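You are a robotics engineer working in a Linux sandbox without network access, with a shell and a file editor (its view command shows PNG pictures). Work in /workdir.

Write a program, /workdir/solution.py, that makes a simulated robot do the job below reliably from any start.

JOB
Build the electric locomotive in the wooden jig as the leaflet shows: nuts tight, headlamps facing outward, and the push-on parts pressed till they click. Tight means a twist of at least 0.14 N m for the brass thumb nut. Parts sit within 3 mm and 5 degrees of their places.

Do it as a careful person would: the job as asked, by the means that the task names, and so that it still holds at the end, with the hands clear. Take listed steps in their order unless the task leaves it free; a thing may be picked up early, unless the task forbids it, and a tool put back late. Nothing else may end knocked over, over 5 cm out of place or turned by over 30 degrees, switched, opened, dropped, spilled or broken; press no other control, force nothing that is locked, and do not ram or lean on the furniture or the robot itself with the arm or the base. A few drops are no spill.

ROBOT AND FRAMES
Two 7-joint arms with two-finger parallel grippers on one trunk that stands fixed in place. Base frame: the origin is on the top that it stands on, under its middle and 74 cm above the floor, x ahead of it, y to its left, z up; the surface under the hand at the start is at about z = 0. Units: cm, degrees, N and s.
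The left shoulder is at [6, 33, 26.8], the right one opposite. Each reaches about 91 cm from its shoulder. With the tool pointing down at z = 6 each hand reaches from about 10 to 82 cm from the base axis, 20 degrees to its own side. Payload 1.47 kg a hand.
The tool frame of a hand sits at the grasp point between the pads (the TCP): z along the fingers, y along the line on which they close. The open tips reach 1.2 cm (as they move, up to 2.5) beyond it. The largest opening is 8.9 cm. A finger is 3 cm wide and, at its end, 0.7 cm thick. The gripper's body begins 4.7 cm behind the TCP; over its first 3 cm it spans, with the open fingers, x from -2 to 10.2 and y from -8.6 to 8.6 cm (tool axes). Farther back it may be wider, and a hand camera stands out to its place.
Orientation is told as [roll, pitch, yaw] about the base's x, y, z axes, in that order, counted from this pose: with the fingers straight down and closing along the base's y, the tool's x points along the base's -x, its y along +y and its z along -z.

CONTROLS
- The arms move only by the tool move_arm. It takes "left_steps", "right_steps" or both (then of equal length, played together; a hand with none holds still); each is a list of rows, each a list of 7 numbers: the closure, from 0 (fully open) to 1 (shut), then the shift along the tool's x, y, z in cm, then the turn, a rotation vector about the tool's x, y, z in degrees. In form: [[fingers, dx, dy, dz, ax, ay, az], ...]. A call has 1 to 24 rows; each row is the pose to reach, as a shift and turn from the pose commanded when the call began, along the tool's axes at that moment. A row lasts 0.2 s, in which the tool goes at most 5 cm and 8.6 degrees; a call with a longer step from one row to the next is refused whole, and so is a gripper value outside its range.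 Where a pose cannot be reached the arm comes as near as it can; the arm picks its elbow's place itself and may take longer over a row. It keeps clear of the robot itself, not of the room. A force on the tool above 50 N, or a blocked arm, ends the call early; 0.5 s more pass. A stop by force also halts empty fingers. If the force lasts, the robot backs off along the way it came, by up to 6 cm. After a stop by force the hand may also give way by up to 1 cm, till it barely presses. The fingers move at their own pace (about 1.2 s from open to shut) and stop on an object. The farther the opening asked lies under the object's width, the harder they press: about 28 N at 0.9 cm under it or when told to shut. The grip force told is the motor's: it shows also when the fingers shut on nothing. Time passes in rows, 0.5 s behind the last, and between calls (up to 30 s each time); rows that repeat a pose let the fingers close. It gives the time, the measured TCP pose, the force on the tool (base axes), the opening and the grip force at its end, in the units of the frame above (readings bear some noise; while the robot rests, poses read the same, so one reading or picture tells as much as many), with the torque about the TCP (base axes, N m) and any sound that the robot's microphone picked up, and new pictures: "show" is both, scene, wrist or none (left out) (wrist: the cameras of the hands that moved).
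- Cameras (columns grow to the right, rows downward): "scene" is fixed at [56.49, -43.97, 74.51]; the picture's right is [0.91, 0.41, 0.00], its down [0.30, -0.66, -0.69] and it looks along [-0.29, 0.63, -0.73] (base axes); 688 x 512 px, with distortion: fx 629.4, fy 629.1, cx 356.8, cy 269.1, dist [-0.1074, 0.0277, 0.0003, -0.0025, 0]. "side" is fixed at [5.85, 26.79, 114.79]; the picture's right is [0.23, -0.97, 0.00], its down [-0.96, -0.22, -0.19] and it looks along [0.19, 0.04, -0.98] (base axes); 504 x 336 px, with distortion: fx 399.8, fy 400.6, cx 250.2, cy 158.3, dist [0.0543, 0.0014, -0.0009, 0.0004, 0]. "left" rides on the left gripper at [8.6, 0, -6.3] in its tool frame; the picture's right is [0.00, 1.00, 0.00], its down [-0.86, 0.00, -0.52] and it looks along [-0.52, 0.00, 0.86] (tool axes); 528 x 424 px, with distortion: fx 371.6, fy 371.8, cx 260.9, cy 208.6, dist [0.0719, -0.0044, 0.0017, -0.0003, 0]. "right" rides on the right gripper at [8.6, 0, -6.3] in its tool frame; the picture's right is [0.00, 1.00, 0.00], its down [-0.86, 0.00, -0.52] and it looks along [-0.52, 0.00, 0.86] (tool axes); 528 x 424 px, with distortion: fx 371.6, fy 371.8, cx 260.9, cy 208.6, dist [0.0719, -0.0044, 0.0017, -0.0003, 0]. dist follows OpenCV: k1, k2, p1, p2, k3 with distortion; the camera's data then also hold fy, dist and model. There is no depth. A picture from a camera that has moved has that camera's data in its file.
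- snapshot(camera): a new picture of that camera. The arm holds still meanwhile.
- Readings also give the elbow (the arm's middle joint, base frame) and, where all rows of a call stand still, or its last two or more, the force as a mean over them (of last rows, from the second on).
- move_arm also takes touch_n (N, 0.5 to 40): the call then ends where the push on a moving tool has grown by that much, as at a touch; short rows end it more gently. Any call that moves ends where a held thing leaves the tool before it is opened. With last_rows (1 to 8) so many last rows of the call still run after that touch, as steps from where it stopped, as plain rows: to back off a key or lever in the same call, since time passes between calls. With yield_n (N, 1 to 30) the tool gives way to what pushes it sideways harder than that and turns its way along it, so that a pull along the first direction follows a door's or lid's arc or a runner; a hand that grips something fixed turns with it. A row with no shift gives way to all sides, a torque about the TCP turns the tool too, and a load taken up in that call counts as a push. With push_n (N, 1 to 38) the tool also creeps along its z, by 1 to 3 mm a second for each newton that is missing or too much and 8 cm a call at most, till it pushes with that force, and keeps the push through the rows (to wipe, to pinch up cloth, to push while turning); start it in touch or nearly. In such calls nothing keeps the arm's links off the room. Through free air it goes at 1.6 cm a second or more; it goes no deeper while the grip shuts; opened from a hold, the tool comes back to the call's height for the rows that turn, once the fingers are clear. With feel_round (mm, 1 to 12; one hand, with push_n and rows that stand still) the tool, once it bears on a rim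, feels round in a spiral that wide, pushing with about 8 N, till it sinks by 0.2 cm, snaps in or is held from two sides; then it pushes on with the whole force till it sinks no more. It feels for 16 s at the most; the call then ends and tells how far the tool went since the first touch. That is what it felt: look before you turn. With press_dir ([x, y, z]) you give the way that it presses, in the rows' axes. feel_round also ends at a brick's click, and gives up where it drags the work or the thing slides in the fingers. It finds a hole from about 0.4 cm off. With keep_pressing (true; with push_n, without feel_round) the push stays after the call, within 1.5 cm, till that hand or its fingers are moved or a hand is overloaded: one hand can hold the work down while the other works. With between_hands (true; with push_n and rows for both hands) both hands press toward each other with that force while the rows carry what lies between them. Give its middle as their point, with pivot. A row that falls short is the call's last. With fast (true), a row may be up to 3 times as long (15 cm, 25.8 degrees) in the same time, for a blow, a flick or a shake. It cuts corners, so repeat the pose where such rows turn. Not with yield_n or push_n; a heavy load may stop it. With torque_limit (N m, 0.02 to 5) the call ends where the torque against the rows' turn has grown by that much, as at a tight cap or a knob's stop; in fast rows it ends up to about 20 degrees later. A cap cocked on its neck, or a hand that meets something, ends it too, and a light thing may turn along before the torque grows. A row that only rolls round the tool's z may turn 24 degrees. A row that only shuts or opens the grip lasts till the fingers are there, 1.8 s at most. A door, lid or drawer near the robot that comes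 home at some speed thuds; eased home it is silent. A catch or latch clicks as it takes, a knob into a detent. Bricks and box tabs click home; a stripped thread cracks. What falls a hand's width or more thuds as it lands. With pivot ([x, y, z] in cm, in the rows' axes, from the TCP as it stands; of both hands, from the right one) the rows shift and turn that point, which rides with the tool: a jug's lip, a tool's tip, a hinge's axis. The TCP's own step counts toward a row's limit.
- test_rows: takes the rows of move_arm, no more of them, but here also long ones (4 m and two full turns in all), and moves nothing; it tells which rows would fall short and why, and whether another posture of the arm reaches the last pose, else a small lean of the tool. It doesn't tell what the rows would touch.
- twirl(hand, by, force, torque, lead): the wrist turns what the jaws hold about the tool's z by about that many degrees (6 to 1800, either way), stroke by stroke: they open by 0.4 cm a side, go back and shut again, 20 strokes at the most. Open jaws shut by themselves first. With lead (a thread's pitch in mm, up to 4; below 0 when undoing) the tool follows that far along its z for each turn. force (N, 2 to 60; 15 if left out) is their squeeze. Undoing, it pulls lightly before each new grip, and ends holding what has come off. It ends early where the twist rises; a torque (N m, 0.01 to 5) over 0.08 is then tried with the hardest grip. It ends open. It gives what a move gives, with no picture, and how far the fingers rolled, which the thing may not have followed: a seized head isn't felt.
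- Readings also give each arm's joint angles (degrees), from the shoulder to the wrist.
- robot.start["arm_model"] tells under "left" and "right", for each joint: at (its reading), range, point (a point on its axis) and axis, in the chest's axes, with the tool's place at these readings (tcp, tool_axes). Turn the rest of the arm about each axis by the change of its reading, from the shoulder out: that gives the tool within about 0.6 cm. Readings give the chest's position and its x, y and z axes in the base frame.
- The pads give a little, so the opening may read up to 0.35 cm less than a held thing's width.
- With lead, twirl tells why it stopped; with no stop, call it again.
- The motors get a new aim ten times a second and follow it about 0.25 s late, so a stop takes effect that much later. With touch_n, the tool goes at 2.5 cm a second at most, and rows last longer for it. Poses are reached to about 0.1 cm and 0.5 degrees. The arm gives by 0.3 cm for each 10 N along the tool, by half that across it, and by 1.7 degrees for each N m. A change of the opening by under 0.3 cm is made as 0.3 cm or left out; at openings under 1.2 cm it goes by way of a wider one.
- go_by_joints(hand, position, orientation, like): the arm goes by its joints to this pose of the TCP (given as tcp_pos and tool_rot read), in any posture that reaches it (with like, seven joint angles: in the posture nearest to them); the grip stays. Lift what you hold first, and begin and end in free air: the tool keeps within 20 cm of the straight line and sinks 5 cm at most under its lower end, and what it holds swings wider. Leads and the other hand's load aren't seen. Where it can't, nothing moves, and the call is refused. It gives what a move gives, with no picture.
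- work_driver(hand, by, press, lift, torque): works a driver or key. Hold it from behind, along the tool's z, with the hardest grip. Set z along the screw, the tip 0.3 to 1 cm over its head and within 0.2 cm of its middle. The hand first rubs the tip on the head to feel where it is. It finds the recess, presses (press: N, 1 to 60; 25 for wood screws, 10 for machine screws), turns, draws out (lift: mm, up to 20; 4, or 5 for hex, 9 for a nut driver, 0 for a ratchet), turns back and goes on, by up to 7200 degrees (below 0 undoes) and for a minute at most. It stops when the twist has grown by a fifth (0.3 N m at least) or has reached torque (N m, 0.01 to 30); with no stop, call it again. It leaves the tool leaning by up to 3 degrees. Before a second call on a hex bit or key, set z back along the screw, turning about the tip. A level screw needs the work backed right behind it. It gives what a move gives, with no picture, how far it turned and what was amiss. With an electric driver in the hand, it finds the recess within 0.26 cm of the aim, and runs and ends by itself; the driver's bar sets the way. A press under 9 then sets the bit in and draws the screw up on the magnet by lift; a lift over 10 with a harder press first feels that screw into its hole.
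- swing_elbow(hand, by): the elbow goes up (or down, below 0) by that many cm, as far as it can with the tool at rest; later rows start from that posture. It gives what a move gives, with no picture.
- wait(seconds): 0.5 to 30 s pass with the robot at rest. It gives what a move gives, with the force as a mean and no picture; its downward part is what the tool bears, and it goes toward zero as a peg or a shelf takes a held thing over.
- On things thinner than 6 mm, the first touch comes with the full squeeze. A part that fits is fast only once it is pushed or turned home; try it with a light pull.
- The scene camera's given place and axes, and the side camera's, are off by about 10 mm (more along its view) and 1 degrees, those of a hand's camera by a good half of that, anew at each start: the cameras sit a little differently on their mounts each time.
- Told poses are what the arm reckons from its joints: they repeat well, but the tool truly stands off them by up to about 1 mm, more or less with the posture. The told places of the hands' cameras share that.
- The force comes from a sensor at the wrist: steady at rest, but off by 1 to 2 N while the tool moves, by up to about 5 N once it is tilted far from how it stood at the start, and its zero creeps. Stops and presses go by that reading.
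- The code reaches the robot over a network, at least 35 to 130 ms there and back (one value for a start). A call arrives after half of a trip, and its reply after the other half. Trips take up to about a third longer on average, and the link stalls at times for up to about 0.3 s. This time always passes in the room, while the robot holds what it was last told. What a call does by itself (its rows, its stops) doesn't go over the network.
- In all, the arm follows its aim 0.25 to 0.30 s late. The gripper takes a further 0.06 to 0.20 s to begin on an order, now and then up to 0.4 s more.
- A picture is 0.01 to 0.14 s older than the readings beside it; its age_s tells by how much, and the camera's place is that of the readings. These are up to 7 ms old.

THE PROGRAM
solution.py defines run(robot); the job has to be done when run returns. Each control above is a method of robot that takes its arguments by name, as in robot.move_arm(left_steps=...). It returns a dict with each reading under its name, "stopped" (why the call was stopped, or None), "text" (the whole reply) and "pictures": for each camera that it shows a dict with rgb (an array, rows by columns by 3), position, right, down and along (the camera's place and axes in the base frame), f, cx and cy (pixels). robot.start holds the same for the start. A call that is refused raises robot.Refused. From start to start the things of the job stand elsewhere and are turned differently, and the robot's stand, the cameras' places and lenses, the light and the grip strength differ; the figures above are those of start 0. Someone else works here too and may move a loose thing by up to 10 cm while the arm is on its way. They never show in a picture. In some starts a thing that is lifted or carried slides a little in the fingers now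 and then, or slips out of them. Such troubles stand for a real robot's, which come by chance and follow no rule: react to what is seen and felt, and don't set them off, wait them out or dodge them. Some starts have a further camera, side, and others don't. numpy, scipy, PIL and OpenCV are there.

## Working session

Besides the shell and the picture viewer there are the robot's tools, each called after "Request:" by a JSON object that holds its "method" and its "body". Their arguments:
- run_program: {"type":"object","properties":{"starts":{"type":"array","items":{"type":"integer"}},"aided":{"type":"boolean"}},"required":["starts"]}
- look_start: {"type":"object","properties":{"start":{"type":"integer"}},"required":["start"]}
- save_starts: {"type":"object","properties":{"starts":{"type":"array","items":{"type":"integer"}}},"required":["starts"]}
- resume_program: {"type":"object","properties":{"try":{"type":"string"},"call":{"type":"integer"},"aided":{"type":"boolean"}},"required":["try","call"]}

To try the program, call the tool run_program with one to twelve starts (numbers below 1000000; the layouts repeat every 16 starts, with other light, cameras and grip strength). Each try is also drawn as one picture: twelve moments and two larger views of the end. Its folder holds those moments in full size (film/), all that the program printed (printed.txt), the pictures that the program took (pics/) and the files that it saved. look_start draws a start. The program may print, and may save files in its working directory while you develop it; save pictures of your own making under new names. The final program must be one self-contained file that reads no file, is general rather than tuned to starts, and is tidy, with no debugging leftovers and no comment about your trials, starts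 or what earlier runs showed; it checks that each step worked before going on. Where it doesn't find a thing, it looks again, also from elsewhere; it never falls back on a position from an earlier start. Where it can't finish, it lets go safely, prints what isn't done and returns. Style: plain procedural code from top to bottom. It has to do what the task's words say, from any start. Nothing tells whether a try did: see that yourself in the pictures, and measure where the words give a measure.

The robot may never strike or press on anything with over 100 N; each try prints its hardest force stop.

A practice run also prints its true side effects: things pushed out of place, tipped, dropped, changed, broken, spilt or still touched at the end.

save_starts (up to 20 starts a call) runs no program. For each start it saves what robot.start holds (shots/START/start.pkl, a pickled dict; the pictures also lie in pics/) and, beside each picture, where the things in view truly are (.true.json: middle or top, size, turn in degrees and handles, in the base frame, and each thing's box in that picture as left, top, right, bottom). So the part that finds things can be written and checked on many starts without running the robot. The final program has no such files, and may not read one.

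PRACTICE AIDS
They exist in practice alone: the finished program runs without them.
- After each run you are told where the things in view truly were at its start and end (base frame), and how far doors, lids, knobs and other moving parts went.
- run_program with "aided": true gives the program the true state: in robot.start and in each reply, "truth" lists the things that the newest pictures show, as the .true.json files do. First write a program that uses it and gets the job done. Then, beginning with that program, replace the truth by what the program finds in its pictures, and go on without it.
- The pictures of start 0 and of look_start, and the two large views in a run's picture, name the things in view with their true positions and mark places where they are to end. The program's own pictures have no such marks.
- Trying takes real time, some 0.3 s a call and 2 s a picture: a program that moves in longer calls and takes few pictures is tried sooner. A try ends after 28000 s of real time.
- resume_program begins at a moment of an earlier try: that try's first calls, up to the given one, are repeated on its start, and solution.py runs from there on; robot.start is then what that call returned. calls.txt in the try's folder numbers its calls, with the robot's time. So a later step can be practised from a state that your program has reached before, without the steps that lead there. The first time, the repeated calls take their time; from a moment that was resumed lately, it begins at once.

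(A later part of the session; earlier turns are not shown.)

```bash
cd /workdir && cat src/k_plan.py src/l_handle.py
```

```text
# ---------------------------------------------------------------- choosing hand, grip and way

# The pairs of faces by which each part can be held: the axis across them, the two ends of the part along that
# axis, and the span of the faces sideways and upward.
FACES = dict(
    chassis=[("y", -1.2, 1.2, -2.5, 2.5, 0, 1.6)],
    wheelset=[("y", -1.9, 1.9, -0.9, 0.9, 0.55, 2.35), ("x", -1.45, 1.45, 1.5, 1.5, 1.3, 1.6),
              ("x", -1.45, 1.45, -1.5, -1.5, 1.3, 1.6)],
    motor=[("y", -0.85, 0.85, -1.7, 1.7, 0.3, 1.7), ("z", 0, 2.0, -1.7, 1.7, -0.6, 0.6)],
    footplate=[("y", -2.9, 2.9, -3, 3, 0.5, 1.4)],
    disc=[("y", -1.7, 1.7, 0, 0, 0, 1.4)],
    nut=[("y", -1.1, 1.1, 0, 0, 0, 1.1)],
    board=[("x", -1.3, 1.3, -2, 2, 0, 1.0), ("y", -2.05, 2.05, -1.3, 1.3, 0, 1.0)],
    speaker=[("y", -1.1, 1.1, 0, 0, 0.9, 1.4)],
    cab=[("y", -2.8, 2.8, -2.5, 2.5, 2, 5.2), ("x", -2.95, 2.95, -2.5, 2.5, 2, 5.2)],
    bonnet=[("y", -2.2, 2.2, -2.5, 2.5, 0.5, 2.45), ("x", -3.1, 3.1, -2, 2, 0.5, 3.0)],
    coupling=[("y", -0.6, 0.6, -0.6, 0.6, 0, 1.5), ("x", -0.6, 1.8, 0, 0, 0, 1.0), ("y", -0.19, 0.19, 1.0, 1.8, 0, 1.0)],
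    roof=[("y", -1.4, 1.4, -2, 2, 1.45, 2.1), ("x", -2.0, 2.0, -1.2, 1.2, 1.45, 2.1), ("x", -3.3, 3.3, -2, 2, 0.6, 1.25)],
    pantograph=[("y", -1.2, 1.2, 0.5, 1.9, 0, 0.8), ("y", -1.2, 1.2, -1.9, -0.5, 0, 0.8),
                ("x", -2.23, 2.23, -0.9, 0.9, 1.5, 1.6)],
    lamp=[("y", -0.6, 0.6, -0.5, 0.5, 0, 1.5), ("x", -0.8, 0.7, -0.25, 0.25, 1.15, 1.65), ("z", 0, 2.0, -0.5, 0.5, 0, 0)])
# The grips that leave room in the seat: the number of the pair of faces, the offset and the height of the fingertips.
FITTING = dict(chassis=[(0, 0, 0.35)], wheelset=[(0, 0, 0.7)], motor=[(0, 0, 1.05)], footplate=[(0, 0, 0.35)],
               disc=[(0, 0, 0.55)], nut=[(0, 0, 0.3)], board=[(0, 0, 0.3)], speaker=[(0, 0, 0.5)],
               cab=[(0, 0, 3.0), (1, 0, 3.0)], bonnet=[(0, 0, 1.0)], coupling=[(0, 1.0, 0.35)],
               roof=[(0, 0, 1.5)], pantograph=[(0, 2.05, 0.2)], lamp=[(0, 0, 0.25)])
GRIP = np.dtype([("tool", float, (4, 4)), ("width", float), ("penalty", float), ("group", int), ("use", "U7")])
LEANS = (0, 10, 20, 30, 40, 50, 60, 75, 90, 105, 120, 130, 140, 150, 165, 180)
# How the hand may lean: along the faces and, for a part at the limit of reach, a little across them.
APPROACHES = ([(lean, 0) for lean in LEANS] + [(-lean, 0) for lean in LEANS[1:-1]]
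              + [(lean, askew) for lean in (-20, -10, 0, 10, 20) for askew in (-9, 9)])


def tip_places(faces, corners, lean):
    """Places of the fingertips on a pair of faces, with penalties. The first suits turning the part over."""
    back = np.array([np.sin(np.radians(lean)), np.cos(np.radians(lean))])
    aside = back[::-1] * [1, -1]
    low, high = np.array(faces[3::2]), np.array(faces[4::2])
    centre, margin = (low + high) / 2, 1.4 * np.abs(aside) + 0.1
    first = np.clip(centre - 0.7 * back, np.where(back > 0.01, corners.min(0) + margin, -np.inf),
                    np.where(back < -0.01, corners.max(0) - margin, np.inf))
    tips = np.vstack([first, centre + lattice(np.arange(-2.4, 2.5, 0.3), np.arange(-1.2, 1.5, 0.3), [0])[:, :2] @ [aside, back]])
    points = low + (high - low) * lattice(*[np.linspace(0.05, 0.95, 8)] * 2, [0])[:, :2] - tips[:, None]
    covered = (np.abs(points @ aside) < 1.3) & (points @ back > 0)
    whole = np.prod(np.maximum(high - low, 0.6))
    area = covered.mean(1) * whole
    off_centre = norm((points * covered[..., None]).sum(1) / (covered.sum(1)[:, None] + 1e-9) + tips - centre, axis=1)
    penalty = 3 * np.clip(1 - area / min(whole, 0.8), 0, 1) + off_centre + 0.4 * np.abs((tips - centre) @ aside)
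    return [(tip, cost, k == 0) for k, (tip, cost) in enumerate(zip(tips, penalty)) if area[k] > min(0.3, 0.4 * whole)]


@cache
def grips_of(kind):
    """Poses of the tool in a part's axes, in groups of like direction."""
    model, found, group = MODELS[kind], [], 0
    for number, faces in enumerate(FACES[kind]):
        axis, near, far = faces[:3]
        width, reach = far - near, pose((0, 0, -tip_depth(far - near)))
        plane = pose((near + far) / 2 * (np.array(list("xyz")) == axis), dict(x=(0, 0, 90), y=(0, 0, 0), z=(90, 0, 0))[axis])
        corners = apply(inv(plane), np.vstack(model["corners"]))[:, ::2]
        for lean, askew in APPROACHES:
            places = [(tip, 1 + 0.7 * number + cost + abs(askew), "turning" if first and not askew else "")
                      for tip, cost, first in tip_places(faces, corners, lean)]
            places += [(tip, 0, "fitting") for k, *tip in FITTING[kind] if k == number and lean == askew == 0]
            for flip in (0, 180):
                turned = pose(turn=(0, lean, 0)) @ tool((0, 0, 0), flip) @ reach
                tools = np.array([plane @ flat(x, 0, z) @ turned for (x, z), _, _ in places])
                clear = depths(model, carried(tools, body_points(width)[::3]).reshape(-1, 3)).reshape(len(tools), -1).min(1) > 0.5
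                edge = carried(inv(tools), model["edge"][thinned(np.arange(len(model["edge"])), 600)])
                between = (np.abs(edge[..., 0]) < 1.7) & (edge[..., 2] < tip_depth(width))
                clear &= ~(between & (np.abs(edge[..., 1]) > width / 2 + 0.1)).any(1)
                tools = tools @ inv(turned) @ pose(turn=(askew, 0, 0)) @ turned
                found += [(T, width, cost, group, use) for T, (_, cost, use), ok in zip(tools, places, clear) if ok]
                group += 1
    return np.array(found, GRIP)


def finger_room(poses, width, maps):
    """The room that the fingers have, opened a little or well beyond a width."""
    return np.array([hand_room(poses, finger_points(min(width + spare, WIDEST)), maps, -1) for spare in (0.6, 1.4)])


def hand_costs(places, grips, maps, seats=False):
    """For each place of a part and each grip: how cramped the hand is (infinite where it has no room)."""
    poses = places[:, None] @ grips["tool"]
    lowest = poses[..., 2, 3] + poses[..., 2, 2] * tip_depth(grips["width"]) - 1.4 * np.abs(poses[..., 2, 0])
    lowest -= (grips["width"] / 2 + 1.4) * np.abs(poses[..., 2, 1])
    possible = (poses[..., 2, 2] < -0.45) & (poses[..., 2, 0] > -0.68) & (np.abs(poses[..., 2, 1]) < 0.2) & (lowest > 0.06)
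    cost = np.where(possible & ((grips["use"] == "fitting") | (not seats)), 0.0, np.inf)
    for width in set(grips["width"]):
        chosen = np.isfinite(cost) & (grips["width"] == width)
        body = hand_room(poses[chosen], body_points(min(width + 1.0, WIDEST)), maps, 0.5)
        fingers = np.ones((2, len(body))) if seats else finger_room(poses[chosen], width, maps)
        cramped = 0.6 * np.clip(2 - body, 0, 2) + 2 * np.clip(0.75 - fingers, 0, 1).sum(0) + np.abs(poses[chosen, 2, 0])
        cost[chosen] = np.where((body > 0.3) & (fingers[0] > 0), cramped + 8 * (fingers[0] < 0.2), np.inf)
    return cost


def grip_costs(places, grips, maps, seats=False):
    """For each place of a part, hand and grip: how awkward it is to hold the part there and to lift it."""
    poses, cost = places[:, None] @ grips["tool"], hand_costs(places, grips, maps, seats)
    costs = np.stack([cost, cost], 1)
    for k, hand in enumerate(HANDS):
        parked, angles = inverse(other(hand), parking(other(hand)))[0], np.zeros((*cost.shape, 7))
        costs[:, k][norm(poses[..., :3, 3] - 25 * poses[..., :3, 2] - shoulder(hand), axis=-1) > 72] = np.inf
        for height in (7.5, 0):
            chosen = np.isfinite(costs[:, k])
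            if chosen.any():
                angles[chosen], strain = inverse(hand, raised(poses[chosen], height), None if height else angles[chosen], 7.5)
                clear = arm_room(hand, angles[chosen], maps, parked)
                costs[:, k][chosen] += np.where(clear > 0.3, 0.5 * strain + 0.3 * np.clip(3 - clear, 0, 3), np.inf)
    return costs.reshape(len(places), 2 * len(grips))


def worth_trying(grips, starts, maps):
    """The grips for fitting and turning, and of each other group those that suit the part's present place best."""
    cost = hand_costs(starts, grips, maps) + grips["penalty"]
    keep = grips["use"] != ""
    for group in set(grips["group"][np.isfinite(cost).any(0)]):
        keep[np.where(grips["group"] == group, cost, np.inf).argmin(1)] = True
    return grips[keep]


def free_places(thing, rests, maps):
    """Poses on the table with room round them, well off the jig: near the part, between the arms and before each."""
    floor, kind = np.insert(GRID, 2, 0, -1), thing["kind"]
    by_the_jig = (np.abs(apply(inv(state["things"][0]["pose"]), floor)[..., :2]) < (15, 7)).all(-1)
    taken = (maps[0][..., 0] > 0) | ~work_area() | (GRID[..., 0] < 4) | (fixed_room(floor) < 2) | by_the_jig
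    distance = cv2.distanceTransform(np.uint8(~taken), cv2.DIST_L2, 5) * CELL - norm(extent(kind)[:2]) / 2
    spots = []
    for anchor in (middle(kind, thing["pose"])[:2], (40, 0), (20, 0), (40, 30), (40, -30), (25, 60)):
        cost = norm(GRID - anchor, axis=-1) + 5 * np.clip(5 - distance, 0, None) + 50 * np.clip(1.5 - distance, 0, None)
        spot = GRID.reshape(-1, 2)[cost.argmin()]
        if all(norm(spot - other_spot) > 6 for other_spot in spots):
            spots.append(spot)
    places = np.vstack([placements(spots, range(0, 360, 45), rest) for rest in rests])
    return places[hand_room(places, thinned(MODELS[kind]["skin"], 300), maps, -1) >= 1]


def ways_to_take(thing):
    return likenesses(thing["kind"], thing["pose"])[:12 if thing["kind"] in ROUND else 1]


def setback_costs(thing, grips):
    """For each hand and grip: a penalty for the times that it went wrong with a part in this place."""
    costs = np.zeros((2, len(grips)))
    for move in state["setbacks"]:
        if move["thing"]["kind"] == thing["kind"] and norm(move["start"][:3, 3] - thing["pose"][:3, 3]) < 2:
            costs[HANDS.index(move["hand"]), grips["group"] == move["group"]] += 3
    return costs.ravel()


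def plan(thing, seats, direct=True):
    """The first move on the easiest way of a part to one of its seats, with stops on the table where needed or asked."""
    kind, maps, starts = thing["kind"], obstacles(thing), ways_to_take(thing)
    goals = np.vstack([likenesses(kind, seat) for seat in seats])
    seated = len(goals)
    grips = grips_of(kind)[grips_of(kind)["use"] == "fitting"]
    taking = grip_costs(starts, grips, maps) + setback_costs(thing, grips)
    leaving = grip_costs(goals, grips, maps, seats=True)
    if (taking.min(0) + leaving.min(0)).min() > 7 or not direct:
        grips = worth_trying(grips_of(kind), starts, maps)
        penalty = np.tile(grips["penalty"], 2)
        taking = grip_costs(starts, grips, maps) + penalty + setback_costs(thing, grips)
        leaving = grip_costs(goals, grips, maps, seats=True)
        lying = pose(-middle(kind, thing["pose"]) * [1, 1, 0]) @ thing["pose"]
        rests = [resting(kind, UPRIGHT[0])] + [lying] * int(lying[2, 2] < 0.9)
        rests += [resting(kind, turn) for turn in any_way_up(kind)[1:] if lying[2, 2] < -0.5 < pose(turn=turn)[2, 2]]
        stops = free_places(thing, rests, maps if direct else obstacles())
        useful = np.isfinite(taking).reshape(-1, len(grips)).any(0) | (grips["use"] == "fitting")
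        useful |= (grips["use"] == "turning") & (len(rests) > 1)
        at_stops = np.full((len(stops), 2 * len(grips)), np.inf)
        at_stops[:, np.tile(useful, 2)] = grip_costs(stops, grips[useful], maps)
        at_stops += 0.02 * norm(stops[:, :2, 3] - starts[0, :2, 3], axis=1)[:, None]
        onward = np.full(len(stops), np.inf)
        for _ in range(4):
            onward = 5 + (at_stops + penalty + np.minimum(leaving.min(0), (at_stops + onward[:, None]).min(0, initial=np.inf))).min(1)
        leaving = np.vstack([leaving + (0 if direct else np.inf), at_stops + onward[:, None]])
        goals = np.vstack([goals, stops])
    total = taking.min(0) + leaving.min(0)
    best = total.argmin()
    grip, goal = grips[best % len(grips)], leaving[:, best].argmin()
    return dict(thing=thing, cost=total[best], hand=HANDS[best // len(grips)], grip=grip["tool"], width=grip["width"],
                group=grip["group"], start=starts[taking[:, best].argmin()], goal=goals[goal], seated=goal < seated)


def cost_of_taking(thing, *gone, planned=()):
    """The cost of the easiest grip on a loose part, with some things gone or more solids in their planned places."""
    maps, starts = obstacles(thing, *gone, planned=planned), ways_to_take(thing)
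    grips = worth_trying(grips_of(thing["kind"]), starts, maps)
    return (grip_costs(starts, grips, maps) + np.tile(grips["penalty"], 2)).min()


# ---------------------------------------------------------------- taking a part and putting it down

# Where a part that has slid in the fingers is looked for: shifts along the tool's x and z, and a turn between the pads.
SLIDES = ((0, 0, 0), (0, 0.35, 0), (0, 0.8, 0), (-0.35, 0, 0), (0, 0.1, 8), (0, 0.1, -8), (0, 0.3, 17), (0, 0.3, -17))


def creep(hand, goal, step=0.3, touch=3.0):
    """Moves slowly, no farther than to a touch. Returns whether it got there."""
    return not glide(hand, goal, step, touch_n=touch)["stopped"]


def rise(hand, height):
    goal = raised(hand_pose(hand), height)
    checked(hand, glide(hand, goal, step=1.0), goal)


def nearest_likeness(kind, T, wanted):
    """The pose in which a part looks as it does in T and that is turned most like another."""
    if kind in ROUND:
        turn = (inv(T) @ wanted)[:2, :2]
        return T @ flat(0, 0, 0, np.degrees(np.arctan2(turn[1, 0] - turn[0, 1], turn.trace())))
    return max(likenesses(kind, T), key=lambda P: (P[:3, :3] * wanted[:3, :3]).sum())


def offset(kind, A, B):
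    """How far apart two poses of a part are, in cm and in degrees."""
    return norm(middle(kind, A) - middle(kind, B)), norm(gap(A, nearest_likeness(kind, B, A))[3:])


def relocate(thing, view):
    """Fits a loose part anew near its last place. Returns whether it is there."""
    kind, T = thing["kind"], thing["pose"]
    cover([view], surroundings(thing))
    here = middle(kind, T) * [1, 1, 0]
    rests = [pose(-here) @ T]
    if kind == "lamp" and abs(T[2, 1]) > 0.9:
        rests.append(resting(kind, (-90 * np.sign(T[2, 1]), 0, 0)))
    places = here + lattice(*[(0, -0.7, 0.7)] * 2, [0])
    poses = [T] + [P for rest in rests for P, _ in likely_poses(kind, rest, places, [view])]
    best = max((judged(kind, P, [view]) for P in poses), key=lambda guess: guess["merit"])
    if best["merit"] > 0.22:
        thing["pose"] = nearest_likeness(kind, best["pose"], T)
    return best["merit"] > 0.22


def viewpoints(hand, thing, grasp):
    """Poses near a grasp from which the camera has a part in full view, the best first."""
    point, near = middle(thing["kind"], thing["pose"]), 16 + 0.5 * extent(thing["kind"]).max()
    tilt = np.degrees(np.arcsin(grasp[2, 0]))
    aimed = [looking_at(hand, point, near + farther, yaw_of(grasp) + turn, max(tilt, least))
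             for least in (-5, -15, -25, -45) for turn in (0, 40, -40) for farther in (0, 5, 11)]
    return aimed + [raised(grasp, height) @ flat(0, 0, -back) for back, height in ((5, 3), (2, 4), (0, 7.5), (0, 4))]


def roomy_opening(grasp, width, *but):
    """How far the fingers can open round a part without meeting its neighbours."""
    maps = obstacles(*but)
    openings = np.minimum(width + np.array([0.5, 0.8, 1.1, 1.4]), WIDEST)
    rooms = [min(hand_room(grasp[None], finger_points(opening), maps, -1)[0], 0.5) for opening in openings]
    return openings[len(rooms) - 1 - np.argmax(rooms[::-1])]


def holds(hand, width):
    return state["closure"][hand] == 1 and abs(opening_of(hand) - width) < 0.3


def held_pose():
    return hand_pose(state["held"]["hand"]) @ state["held"]["grip"]


def fit_in_hand(view, kind, grip, spread, slides=SLIDES[:1]):
    """Fits a part between the fingers to a picture. Returns its pose in the tool's axes and how well that matches."""
    pads, found = pose((0, 0, tip_depth(view["opening"]) - 0.5)), []
    for x, z, turn in slides:
        slid = bool(x or z or turn)
        guess = view["tool"] @ pads @ pose((x, 0, z), (0, turn, 0)) @ inv(pads) @ grip
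        change, match = refine([(kind, guess)], [view], spread, (12, 9) * slid + (7, 4, 2.5, 1.5, 1.2),
                               solids_of(assembly()), 500, view["tool"])
        found.append((nearest_likeness(kind, inv(view["tool"]) @ change @ guess, grip), match - 0.08 * slid))
    return max(found, key=lambda fit: fit[1])


def check_grip():
    """Looks at the held part. Returns the picture and whether the part still sits in the fingers as it was taken."""
    held = state["held"]
    kind, view, match = held["thing"]["kind"], look(held["hand"]), 1.0
    if not holds(held["hand"], held["width"]):
        raise Trouble(f"the {kind} is no longer in the fingers")
    shown, possible = (len(visible_edges(view, MODELS[kind], view["tool"] @ held["grip"], blockers))
                       for blockers in (solids_of(assembly()), ()))
    if shown > 0.7 * possible:
        held["grip"], match = fit_in_hand(view, kind, held["grip"], (0.2, 0.1, 0.003, 0.2, 2, 1), SLIDES)
    covered = silhouette(view, [(kind, view["tool"] @ held["grip"])]) | finger_mask(view)
    view["screened"] = cv2.dilate(covered, np.ones((13, 13), np.uint8))
    shift, turn = offset(kind, held["taken"], held["grip"])
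    return view, shift < 0.2 and turn < 3 and match > 0.45 * held["match"]


def squared(grip, width):
    """A part's pose in the tool's axes once the pads have set its faces flat against them."""
    across = grip[:3, np.abs(grip[1, :3]).argmax()]
    pads = pose((0, 0, tip_depth(width) - 0.5))
    return pads @ pose(turn=np.degrees(np.cross(across * np.sign(across[1]), (0, 1, 0)))) @ inv(pads) @ grip


def take(hand, thing, width):
    """Shuts the fingers on the part between them, checks that they have it and sees how it sits."""
    set_fingers(hand, 0)
    view, kind = look(hand), thing["kind"]
    grip, match = fit_in_hand(view, kind, squared(inv(view["tool"]) @ thing["pose"], width), (0.1, 0.1, 0.003, 0.1, 0.1, 2))
    if not holds(hand, width) or match < 0.22:
        raise Trouble(f"the fingers did not get the {kind} as they should")
    state["held"] = dict(hand=hand, thing=thing, width=width, grip=grip, taken=grip, match=match)


def pick_up(move):
    """Takes a part as planned. Returns False if a blocked way or a close look calls for a new plan."""
    hand, thing = move["hand"], move["thing"]
    kind, thing["pose"] = thing["kind"], move["start"]
    park(other(hand))
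    if not travel_to_any(hand, viewpoints(hand, thing, thing["pose"] @ move["grip"])):
        state["setbacks"] += [move, move]
        return False
    set_fingers(hand, np.clip(move["width"] + 1.4, 5.0, WIDEST))
    if not relocate(thing, look(hand)):
        forget(thing)
        raise Trouble(f"the {kind} is not where it was")
    if norm(gap(move["start"], thing["pose"]) * [1, 1, 1, 0.08, 0.08, 0.08]) > 1.0:
        return False
    grasp = thing["pose"] @ move["grip"]
    set_fingers(hand, roomy_opening(grasp, move["width"], thing))
    travel(hand, raised(grasp, 4.0))
    if not find_way(hand, raised(move["goal"] @ move["grip"], 7.5), obstacles(thing)):
        state["setbacks"] += [move, move]
        return False
    if not creep(hand, grasp):
        raise Trouble(f"the fingers met something on their way to the {kind}")
    take(hand, thing, move["width"])
    rise(hand, 2.0)
    return True


def let_go(place, spare, height):
    held, state["held"] = state["held"], None
    held["thing"]["pose"] = place
    set_fingers(held["hand"], min(opening_of(held["hand"]) + spare, WIDEST))
    rise(held["hand"], height)


def put_down(place):
    """Stands the held part on the table."""
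    held = state["held"]
    travel(held["hand"], raised(place @ inv(held["grip"]), 2.5))
    check_grip()
    goal = place @ inv(held["grip"])
    if goal[2, 2] > -0.4 or norm(gap(hand_pose(held["hand"]), goal)[3:]) > 12:
        goal = pose(place[:3, 3] - held_pose()[:3, 3]) @ hand_pose(held["hand"])
    creep(held["hand"], raised(goal, -1.0), 0.2, 2.0)
    if held_pose()[2, 3] > place[2, 3] + 1.5:
        raise Trouble(f"something is in the way of the {held['thing']['kind']} on the table")
    let_go(place, roomy_opening(goal, held["width"]) - held["width"], 4.0)
```

```bash
cd /workdir && cat src/m_seat.py src/n_job.py src/z_log.py
```

```text
# ---------------------------------------------------------------- fitting a part

# The leaflet's steps. Each part has what it sits on, its distance from the middle (a pair has one each way), its
# height over the underside of the chassis, and how far it has to be lifted to come clear of its seat.
STEPS = dict(chassis=("jig", 0, 0, 1.2), wheelset=("chassis", 3.6, -0.35, 3.15), motor=("chassis", 0, 1.2, 1.6),
             footplate=("chassis", 0, 1.5, 2.7), disc=("chassis", 6.4, 3.1, 2.4), nut=("chassis", 6.4, 4.5, 1.0),
             board=("footplate", 0, 3.1, 0.65), speaker=("board", 0, 4.1, 0.7), cab=("footplate", 0, 3.1, 2.4),
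             bonnet=("footplate", 6.07, 3.1, 5.2), coupling=("footplate", 10.75, 1.98, 0.95),
             roof=("cab", 0, 7.7, 0.6), pantograph=("roof", 0, 9.8, 0.6), lamp=("bonnet", 8.07, 6.3, 0.7))
# How far over its seat the hand leaves a part that it cannot take all the way down.
LEFT_HIGH = dict(motor=0.55, nut=0.5)
# The parts that click, each with the opening and the height at which the fingertips can press on it.
PUSH_ON = dict(board=(1.0, 1.0), speaker=(0, 1.4), roof=(1.0, 2.1), pantograph=(0, 2.66), lamp=(0, 2.0))
TIGHT = 0.2


def assembly():
    return [thing for thing in state["things"] if "seat" in thing]


def seats_of(kind):
    """A part's seats in the jig's axes."""
    _, x, z, _ = STEPS[kind]
    return [flat(0, 0, 2.6, yaw) @ flat(x, 0, z) for yaw in ((0, 180) if x else (0,))]


def open_seats(kind):
    taken = [thing["seat"][:3, 3] for thing in assembly() if thing["kind"] == kind]
    return [seat for seat in seats_of(kind) if all(norm(seat[:3, 3] - place) > 1 for place in taken)]


def host_of(kind, seat):
    """The fitted part that a seat is on; until there is one, the jig."""
    hosts = [thing for thing in assembly() if thing["kind"] == STEPS[kind][0]]
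    return min(hosts or assembly()[:1], key=lambda host: norm(host["seat"][:3, 3] - seat[:3, 3]))


def seat_pose(kind, seat):
    host = host_of(kind, seat)
    return host["pose"] @ inv(host["seat"]) @ seat


def sight_assembly(views, host):
    """Fits all that is built so far to pictures, then one part of it by itself. Returns whether it was found."""
    built = assembly()
    change, match = refine(solids_of(built), views, (0.4, 0.4, 0.003, 0.003, 0.003, 0.7), (14, 9, 6, 4, 2.5, 1.5, 1.2),
                           (), 600, host["pose"])
    if match < 0.2:
        return False
    for thing in built:
        thing["pose"] = change @ thing["pose"]
    rest = solids_of(thing for thing in built if thing is not host)
    change, _ = refine(solids_of([host]), views, (0.03, 0.03, 0.003, 0.003, 0.003, 0.2), (2.5, 1.5, 1.2), rest, 900, host["pose"])
    host["pose"] = change @ host["pose"]
    return True


def line_up(seat, views):
    """Looks at the held part and at its seat. Returns the pose of the tool at which the part would be home."""
    kind = state["held"]["thing"]["kind"]
    view, steady = check_grip()
    if not steady:
        raise Trouble(f"the {kind} has slid in the fingers")
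    views.append(view)
    if not sight_assembly(views, host_of(kind, seat)):
        raise Trouble("the locomotive does not look as it should")
    return nearest_likeness(kind, seat_pose(kind, seat), held_pose()) @ inv(state["held"]["grip"])


def bring_over(hand, seat, goal):
    """Carries the held part to just over its seat, with a look from the side and one from there."""
    kind, views = state["held"]["thing"]["kind"], []
    lead, beside = STEPS[kind][3], 7.5 if extent(kind).max() > 10 else 3.0
    outward = pose(0.3 * goal[:3, 0] * (kind == "bonnet"))
    if not travel_to_any(hand, [raised(goal @ inv(state["held"]["grip"]), lead + up) @ flat(0, side * beside)
                                for up in (5, 8, 2.2) for side in (1, -1, 0)]):
        raise Trouble(f"the {hand} arm has no way to the seat of the {kind}")
    above = outward @ raised(line_up(seat, views), lead + 0.6)
    high = at_height(above, hand_pose(hand)[2, 3])
    checked(hand, glide(hand, high, 2.0), high)
    if not creep(hand, above, 0.5):
        raise Trouble(f"the {kind} met something over its seat")
    home = line_up(seat, views)
    creep(hand, outward @ raised(home, lead + 0.3))
    if kind == "bonnet" and creep(hand, outward @ raised(home, 0.8)):
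        creep(hand, raised(home, 0.8), 0.1)
    return home


def bear_down(hand, force):
    """Pushes lightly, giving way sideways, until the hand sinks no more."""
    for _ in range(5):
        before = hand_pose(hand)[2, 3]
        stand_still(hand, 6, push_n=force, yield_n=1)
        if before - hand_pose(hand)[2, 3] < 0.08:
            return


def lower_into_seat(hand, home):
    """Lets the held part down; where it catches, it is felt into place."""
    kind = state["held"]["thing"]["kind"]
    low_enough = home[2, 3] + LEFT_HIGH.get(kind, 0) + (0.33 if kind in PUSH_ON else 0.3)
    for width in (3, 5):
        creep(hand, raised(home, LEFT_HIGH.get(kind, 0) - 0.3), 0.15, 2.5)
        bear_down(hand, 4)
        if hand_pose(hand)[2, 3] > low_enough:
            stand_still(hand, 8, push_n=5 if kind in LEFT_HIGH else 8, feel_round=width)
            bear_down(hand, 4)
        if hand_pose(hand)[2, 3] <= low_enough:
            return
        stand_still(hand, 6, push_n=1, yield_n=1)
        rise(hand, 0.5)
        creep(hand, at_height(home, hand_pose(hand)[2, 3]), 0.15)
    raise Trouble(f"the {kind} does not go into its seat")


def press(hand, clicks, give):
    """Pushes harder and harder until a click is heard, or until the fingers slide."""
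    top = hand_pose(hand)[2, 3]
    for force in (10, 14, 18, 22, 26, 30, 34):
        if state["clicks"] > clicks or hand_pose(hand)[2, 3] < top - 0.3:
            break
        stand_still(hand, 8, push_n=force, yield_n=give)
    stand_still(hand, 6, push_n=6, yield_n=1)


def press_from_above(hand, thing, home, clicks):
    """Presses a part home with the fingertips."""
    opening, top = PUSH_ON[thing["kind"]]
    set_fingers(hand, opening)
    goal = pose(thing["pose"][:3, 3] + (top + tip_depth(opening)) * UP - home[:3, 3]) @ home
    creep(hand, at_height(goal, hand_pose(hand)[2, 3]), 0.5)
    creep(hand, raised(goal, 0.8), 0.5)
    creep(hand, raised(goal, -0.3), 0.15, 2.5)
    press(hand, clicks, 5)
    stand_still(hand, 6, push_n=1, yield_n=1)
    set_fingers(hand, opening + 0.6)
    rise(hand, 4.0)


def tighten(hand):
    """Screws the held nut down. Returns whether it came tight; the fingers end open."""
    for _ in range(6):
        if "torque" in str(command("twirl", hand=hand, by=1800, force=20, torque=TIGHT, lead=0.8)["stopped"]):
            return True
    return False


def sits_well(thing, views):
    """Whether pictures show a part in its seat."""
    rest = solids_of(known for known in assembly() if known is not thing)
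    change, match = refine(solids_of([thing]), views, (0.1, 0.1, 0.1, 1, 1, 2), (7, 4, 2.5, 1.5, 1.2), rest, 900, thing["pose"])
    shift, turn = offset(thing["kind"], thing["pose"], change @ thing["pose"])
    return match > 0.3 and shift < 0.3 and turn < 4


def inspect(hand, thing):
    """Checks a part that was just fitted, from where the hand is and if need be from two more sides."""
    set_fingers(hand, 6.0)
    kind, start = thing["kind"], hand_pose(hand)
    for turn in (0, 30, -30):
        goal = looking_at(hand, middle(kind, thing["pose"]), 20, yaw_of(start) + turn, 0)
        if turn == 0 or travel_to_any(hand, [goal]):
            view = look(hand)
            if sight_assembly([view], host_of(kind, thing["seat"])) and sits_well(thing, [view]):
                return True
    return False


def take_out(hand, thing, grasp, width):
    """Takes a part again that does not sit as it should."""
    del thing["seat"]
    set_fingers(hand, min(width + 1.0, WIDEST))
    travel(hand, raised(grasp, 5.0))
    creep(hand, grasp)
    take(hand, thing, width)
    raise Trouble(f"the {thing['kind']} does not sit as it should")


def fit_part(goal):
    """Puts the held part into its seat, makes it fast and checks it."""
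    hand, thing, width = (state["held"][key] for key in ("hand", "thing", "width"))
    kind, clicks = thing["kind"], state["clicks"]
    seat = min(open_seats(kind), key=lambda seat: norm(seat_pose(kind, seat)[:3, 3] - goal[:3, 3]))
    home = bring_over(hand, seat, goal)
    lower_into_seat(hand, home)
    if kind in PUSH_ON:
        press(hand, clicks, 1)
    stand_still(hand, 6, push_n=2 if kind == "nut" else 1, yield_n=1)
    if kind == "nut" and not tighten(hand):
        state["faults"].append("a nut did not come tight")
    grasp = hand_pose(hand)
    thing["seat"] = seat
    let_go(seat_pose(kind, seat), 0.6, 5.0)
    if kind in PUSH_ON and state["clicks"] == clicks:
        press_from_above(hand, thing, home, clicks)
    fast = kind == "nut" or state["clicks"] > clicks
    if not inspect(hand, thing) or kind in PUSH_ON and not fast:
        if not fast:
            take_out(hand, thing, grasp, width)
        state["faults"].append(f"a {kind} is fast but may not sit true")


# ---------------------------------------------------------------- the job

def begin(robot):
    state.update(robot=robot, reading=robot.start, arms=robot.start["arm_model"], chest=np.array(robot.start["chest position"]),
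                 closure=dict.fromkeys(HANDS, 0.0), zoom=dict.fromkeys(HANDS, 1.0), wood={}, things=[], held=None, move=None,
                 clicks=0, setbacks=[], faults=[], walls=(60, 56), leaflet=flat(200, 0),
                 clutter=np.zeros(GRID.shape[:2], np.float32))
    state["told mount"] = {hand: inv(hand_pose(hand)) @ told_pose(robot.start["pictures"][hand]) for hand in HANDS}
    state["mount"] = dict(state["told mount"])


def plan_for(thing, direct=True):
    return plan(thing, [seat_pose(thing["kind"], seat) for seat in open_seats(thing["kind"])], direct)


def hemmed_in(thing):
    """Whether the growing locomotive would make a part near the jig much harder to take than it is now."""
    jig, kinds = state["things"][0]["pose"], list(STEPS)
    if thing.get("roomy") or (np.abs(apply(inv(jig), middle(thing["kind"], thing["pose"]))[:2]) > (19, 11)).any():
        return False
    built = [(kind, jig @ seat) for kind in kinds[:kinds.index(thing["kind"]) + 1] for seat in seats_of(kind)]
    later = cost_of_taking(thing, planned=built)
    thing["roomy"] = later < 5
    return not thing["roomy"] and cost_of_taking(thing) + 2 < later


def in_the_way_of(thing):
    """The neighbours that keep the hand from a part, the likeliest first."""
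    def distance(known):
        return norm(middle(known["kind"], known["pose"]) - middle(thing["kind"], thing["pose"])) - extent(known["kind"]).max() / 2
    near = sorted((known for known in loose() if known is not thing and distance(known) < 9), key=distance)
    if cost_of_taking(thing, *near) > cost_of_taking(thing) - 2:
        return []
    return sorted(near, key=lambda known: cost_of_taking(thing, known))


def next_move(kind):
    """The next move for a step. Parts that soon would be hard to take, or that are in the way, are moved first."""
    if not loose(kind):
        raise Trouble(f"no {kind} is in sight")
    asides = [thing for thing in loose() if thing["kind"] != kind and hemmed_in(thing)]
    moves = [plan_for(thing) for thing in loose(kind)]
    best = min(moves, key=lambda move: move["cost"])
    if best["cost"] == np.inf:
        asides += [known for move in moves for known in in_the_way_of(move["thing"])]
    return next((move for move in (plan_for(thing, direct=False) for thing in asides) if move["cost"] < np.inf), best)


def advance(kind):
    move = state["move"] = next_move(kind)
    if move["cost"] == np.inf:
        raise Trouble(f"the {kind} cannot be reached")
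    if pick_up(move):
        (fit_part if move["seated"] else put_down)(move["goal"])
    state["move"] = None


def come_free():
    """Puts a held part back on the table and lifts the hands clear. Returns where a part was lost, if one was."""
    held, lost_at = state["held"], None
    if held:
        stand_still(held["hand"], 3)
        if holds(held["hand"], held["width"]):
            rise(held["hand"], STEPS[held["thing"]["kind"]][3] + 1.0)
            return put_down(state["move"]["start"])
        lost_at, state["held"] = held_pose()[:3, 3], None
        forget(held["thing"])
    for hand in HANDS:
        if hand_pose(hand)[2, 3] < 20:
            set_fingers(hand, min(opening_of(hand) + 0.6 * (state["closure"][hand] == 1), WIDEST))
            rise(hand, 4.0)
    return lost_at


def recover(count):
    """Clears up after a mishap and looks at the table again: where it happened and, if a part stays missing, all over."""
    move, was_held = state["move"], bool(state["held"])
    lost_at = come_free()
    state["move"] = None
    if move:
        state["setbacks"].append(move)
        if lost_at is not None or not was_held:
            search(move["thing"]["pose"][:3, 3] if lost_at is None else lost_at, 25 * (count % 3))
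    if not move or move["thing"]["kind"] in missing():
        update_map(whole_tour((0, 6, -5)[count % 3]), work_area())


def do_step(kind):
    """Fits the parts of one step of the leaflet, recovering from a fair number of mishaps."""
    mishaps, upset = 0, False
    for _ in range(40):
        try:
            if upset:
                recover(mishaps)
            upset = False
            if not open_seats(kind):
                return
            advance(kind)
        except Trouble as trouble:
            mishaps, upset = mishaps + 1, True
            if mishaps > 10:
                raise
            print(f"Trying again, as {trouble}.")
    raise Trouble(f"the {kind} does not get to its seat")


def stand_down():
    """Lets go of anything that is still held, on the table or else just where it is, and parks both arms."""
    try:
        come_free()
    except Trouble:
        held = state["held"]
        if held:
            creep(held["hand"], raised(hand_pose(held["hand"]), -hand_pose(held["hand"])[2, 3]), 0.5)
            let_go(held_pose(), 1.0, 5.0)
    for hand in HANDS:
        park(hand)


def run(robot):
    begin(robot)
    try:
        first_survey()
        if missing():
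            update_map(whole_tour(6), work_area())
        for kind in STEPS:
            do_step(kind)
    except Trouble as trouble:
        print(f"Giving up, as {trouble}.")
    try:
        stand_down()
    except Trouble as trouble:
        state["faults"].append(f"the arms are not parked, as {trouble}")
    faults = [f"a {kind} is not fitted" for kind in STEPS if open_seats(kind)] + state["faults"]
    print("Not done: " + "; ".join(faults) + "." if faults else "The locomotive is built.")
import time as _time, pickle as _pickle, traceback as _tb, os as _os, glob as _glob, sys as _sys, resource as _res
np.set_printoptions(suppress=True, linewidth=220, precision=2)
def note(*a):
    with open('log.txt', 'a') as f: print(f"[{state.get('calls',0)} t={state['reading']['time_s']:.0f} cpu={_time.process_time():.0f}]", *a, file=f)
def _init(self, *a):
    Exception.__init__(self, *a); note('TROUBLE', *a)
Trouble.__init__ = _init
_command = command
def _logged(name, kw, r):
    h = kw.get('hand') or ('left' if 'left_steps' in kw else 'right' if 'right_steps' in kw else None)
    extra = {k: v for k, v in r.items() if not k.startswith(('left', 'right', 'chest', 'time_s', 'truth', 'text', 'pictures', 'stopped in')) and v is not None}
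    if h:
        rows = kw.get(h + '_steps')
        o = {k: v for k, v in kw.items() if k not in ('hand', 'like', 'position', 'orientation', h + '_steps')}
        note('  >', name, h[0], (len(rows), np.round(rows[-1], 2).tolist()) if rows else '', o or '', 'tcp', r[h + '_tcp_pos'], r[h + '_tool_rot'], 'F', r[h + '_ft_force'], 'M', r[h + '_ft_torque'], 'w', r[h + '_opening'], r[h + '_gripper_force'], 'q', np.round(r[h + '_joint angles']).astype(int).tolist(), list(extra.values()) or '')
    elif name == 'wait' and extra: note('  > wait', list(extra.values()))
    if 'truth' in r: state['truth'] = r['truth']
def command(name, **kw):
    state['calls'] = state.get('calls', 0) + 1
    before = state['reading']
    try: r = _command(name, **kw)
    except Trouble:
        if state['reading'] is not before: _logged(name, kw, state['reading'])
        raise
    _logged(name, kw, r)
    return r
_look = look
def look(hand):
    v = _look(hand); v['number'] = state['views'] = state.get('views', -1) + 1; held = state['held']
    with open('views.pkl', 'ab') as f:
        _pickle.dump({**{k: x for k, x in v.items() if k in ('hand','tool','opening','focal','centre','dist','number')}, 'rgb': cv2.imencode('.png', v['rgb'])[1], 'call': state['calls'], 'mount': dict(state['mount']), 'zoom': dict(state['zoom']), 'told mount': state['told mount'], 'wood': dict(state['wood']), 'q': {h: reading(h, 'joint angles') for h in HANDS}, 'tcp': hand_pose(hand), 'held': held and (held['thing']['kind'], held['grip']),
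                      'things': solids_of(on_the_table()), 'built': solids_of(assembly()), 'truth': state.get('truth'), 'leaflet': state.get('leaflet')}, f)
    note('  view', v['number'], hand, _sys._getframe(1).f_code.co_name, 'F', state['reading'][hand + '_ft_force'])
    return v
_refine = refine
def refine(solids, views, *a, **k):
    change, match = _refine(solids, views, *a, **k); who = _sys._getframe(1).f_code.co_name
    if who in ('sight_assembly', 'sits_well'):
        T = a[4]; note(who.upper() if who == 'sits_well' else who, solids[-1][0] if len(solids) == 1 else 'all', round(match, 2), gap(T, change @ T))
    return change, match
_fit_in_hand = fit_in_hand
def fit_in_hand(view, kind, grip, *a):
    G, match = _fit_in_hand(view, kind, grip, *a); ref = state['held']['taken'] if state['held'] else grip
    note('grip' if state['held'] else 'took', kind, round(match, 2), middle(kind, G) - middle(kind, ref), gap(inv(ref), inv(G))[3:], 'w', view['opening'])
    return G, match
_relocate = relocate
def relocate(thing, view):
    T = thing['pose']; r = _relocate(thing, view)
    note('relocate', thing['kind'], r, round(judged(thing['kind'], thing['pose'], [view])['merit'], 2), gap(T, thing['pose']))
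    return r
_pick_up = pick_up
def pick_up(move):
    G = move['start'] @ move['grip']
    note('PLAN', move['thing']['kind'], move['hand'], round(move['cost'], 1), move['seated'], move['start'][:3, 3], move['goal'][:3, 3], 'w', move['width'], 'tilt', round(np.degrees(np.arcsin(G[2, 0]))), 'up', round(move['start'][2, 2], 2))
    return _pick_up(move)
_lower = lower_into_seat
def lower_into_seat(hand, home):
    note('home', home[:3, 3], round(yaw_of(home), 1))
    try: return _lower(hand, home)
    finally: note('LOWERED', state['held']['thing']['kind'], hand, gap(home, hand_pose(hand)) * [1, 1, -1, 1, 1, 1])
_update_map = update_map
def update_map(views, where):
    before = list(state['things']); _update_map(views, where)
    note('MAP gone', [t['kind'] for t in before if not any(t is u for u in state['things'])], 'new', [(t['kind'], round(t['merit'], 2), t['pose'][:3, 3].round(1), t['pose'][2, :3].round(1)) for t in state['things'] if not any(t is u for u in before)], 'missing', missing(), 'clutter', int((state['clutter'][where] > 0).sum()))
_first_survey = first_survey
def first_survey():
    _first_survey(); note('SURVEY missing', missing(), 'least', [(t['kind'], round(t['merit'], 2)) for t in state['things'][-3:]], 'walls', state['walls'], 'MB', _res.getrusage(0).ru_maxrss >> 10)
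def checkpoint(name):
    import gzip
    with gzip.open(f"ck_{state['calls']:04d}_{name}.pkl.gz", 'wb', 1) as f:
        _pickle.dump({k: v for k, v in state.items() if k not in ('robot', 'reading')}, f)
def restore(robot, path):
    import gzip
    state.update(_pickle.load(gzip.open(path)), robot=robot, reading=robot.start)
_advance = advance
def advance(kind):
    checkpoint(kind)
    return _advance(kind)
_recover = recover
def recover(count):
    checkpoint('recover')
    return _recover(count)
_run = run
def run(robot):
    try: _run(robot)
    except Exception: note('CRASH', _tb.format_exc()); print('CRASH', _tb.format_exc()[-300:])
    note('END', state['faults'], 'MB', _res.getrusage(0).ru_maxrss >> 10)
```

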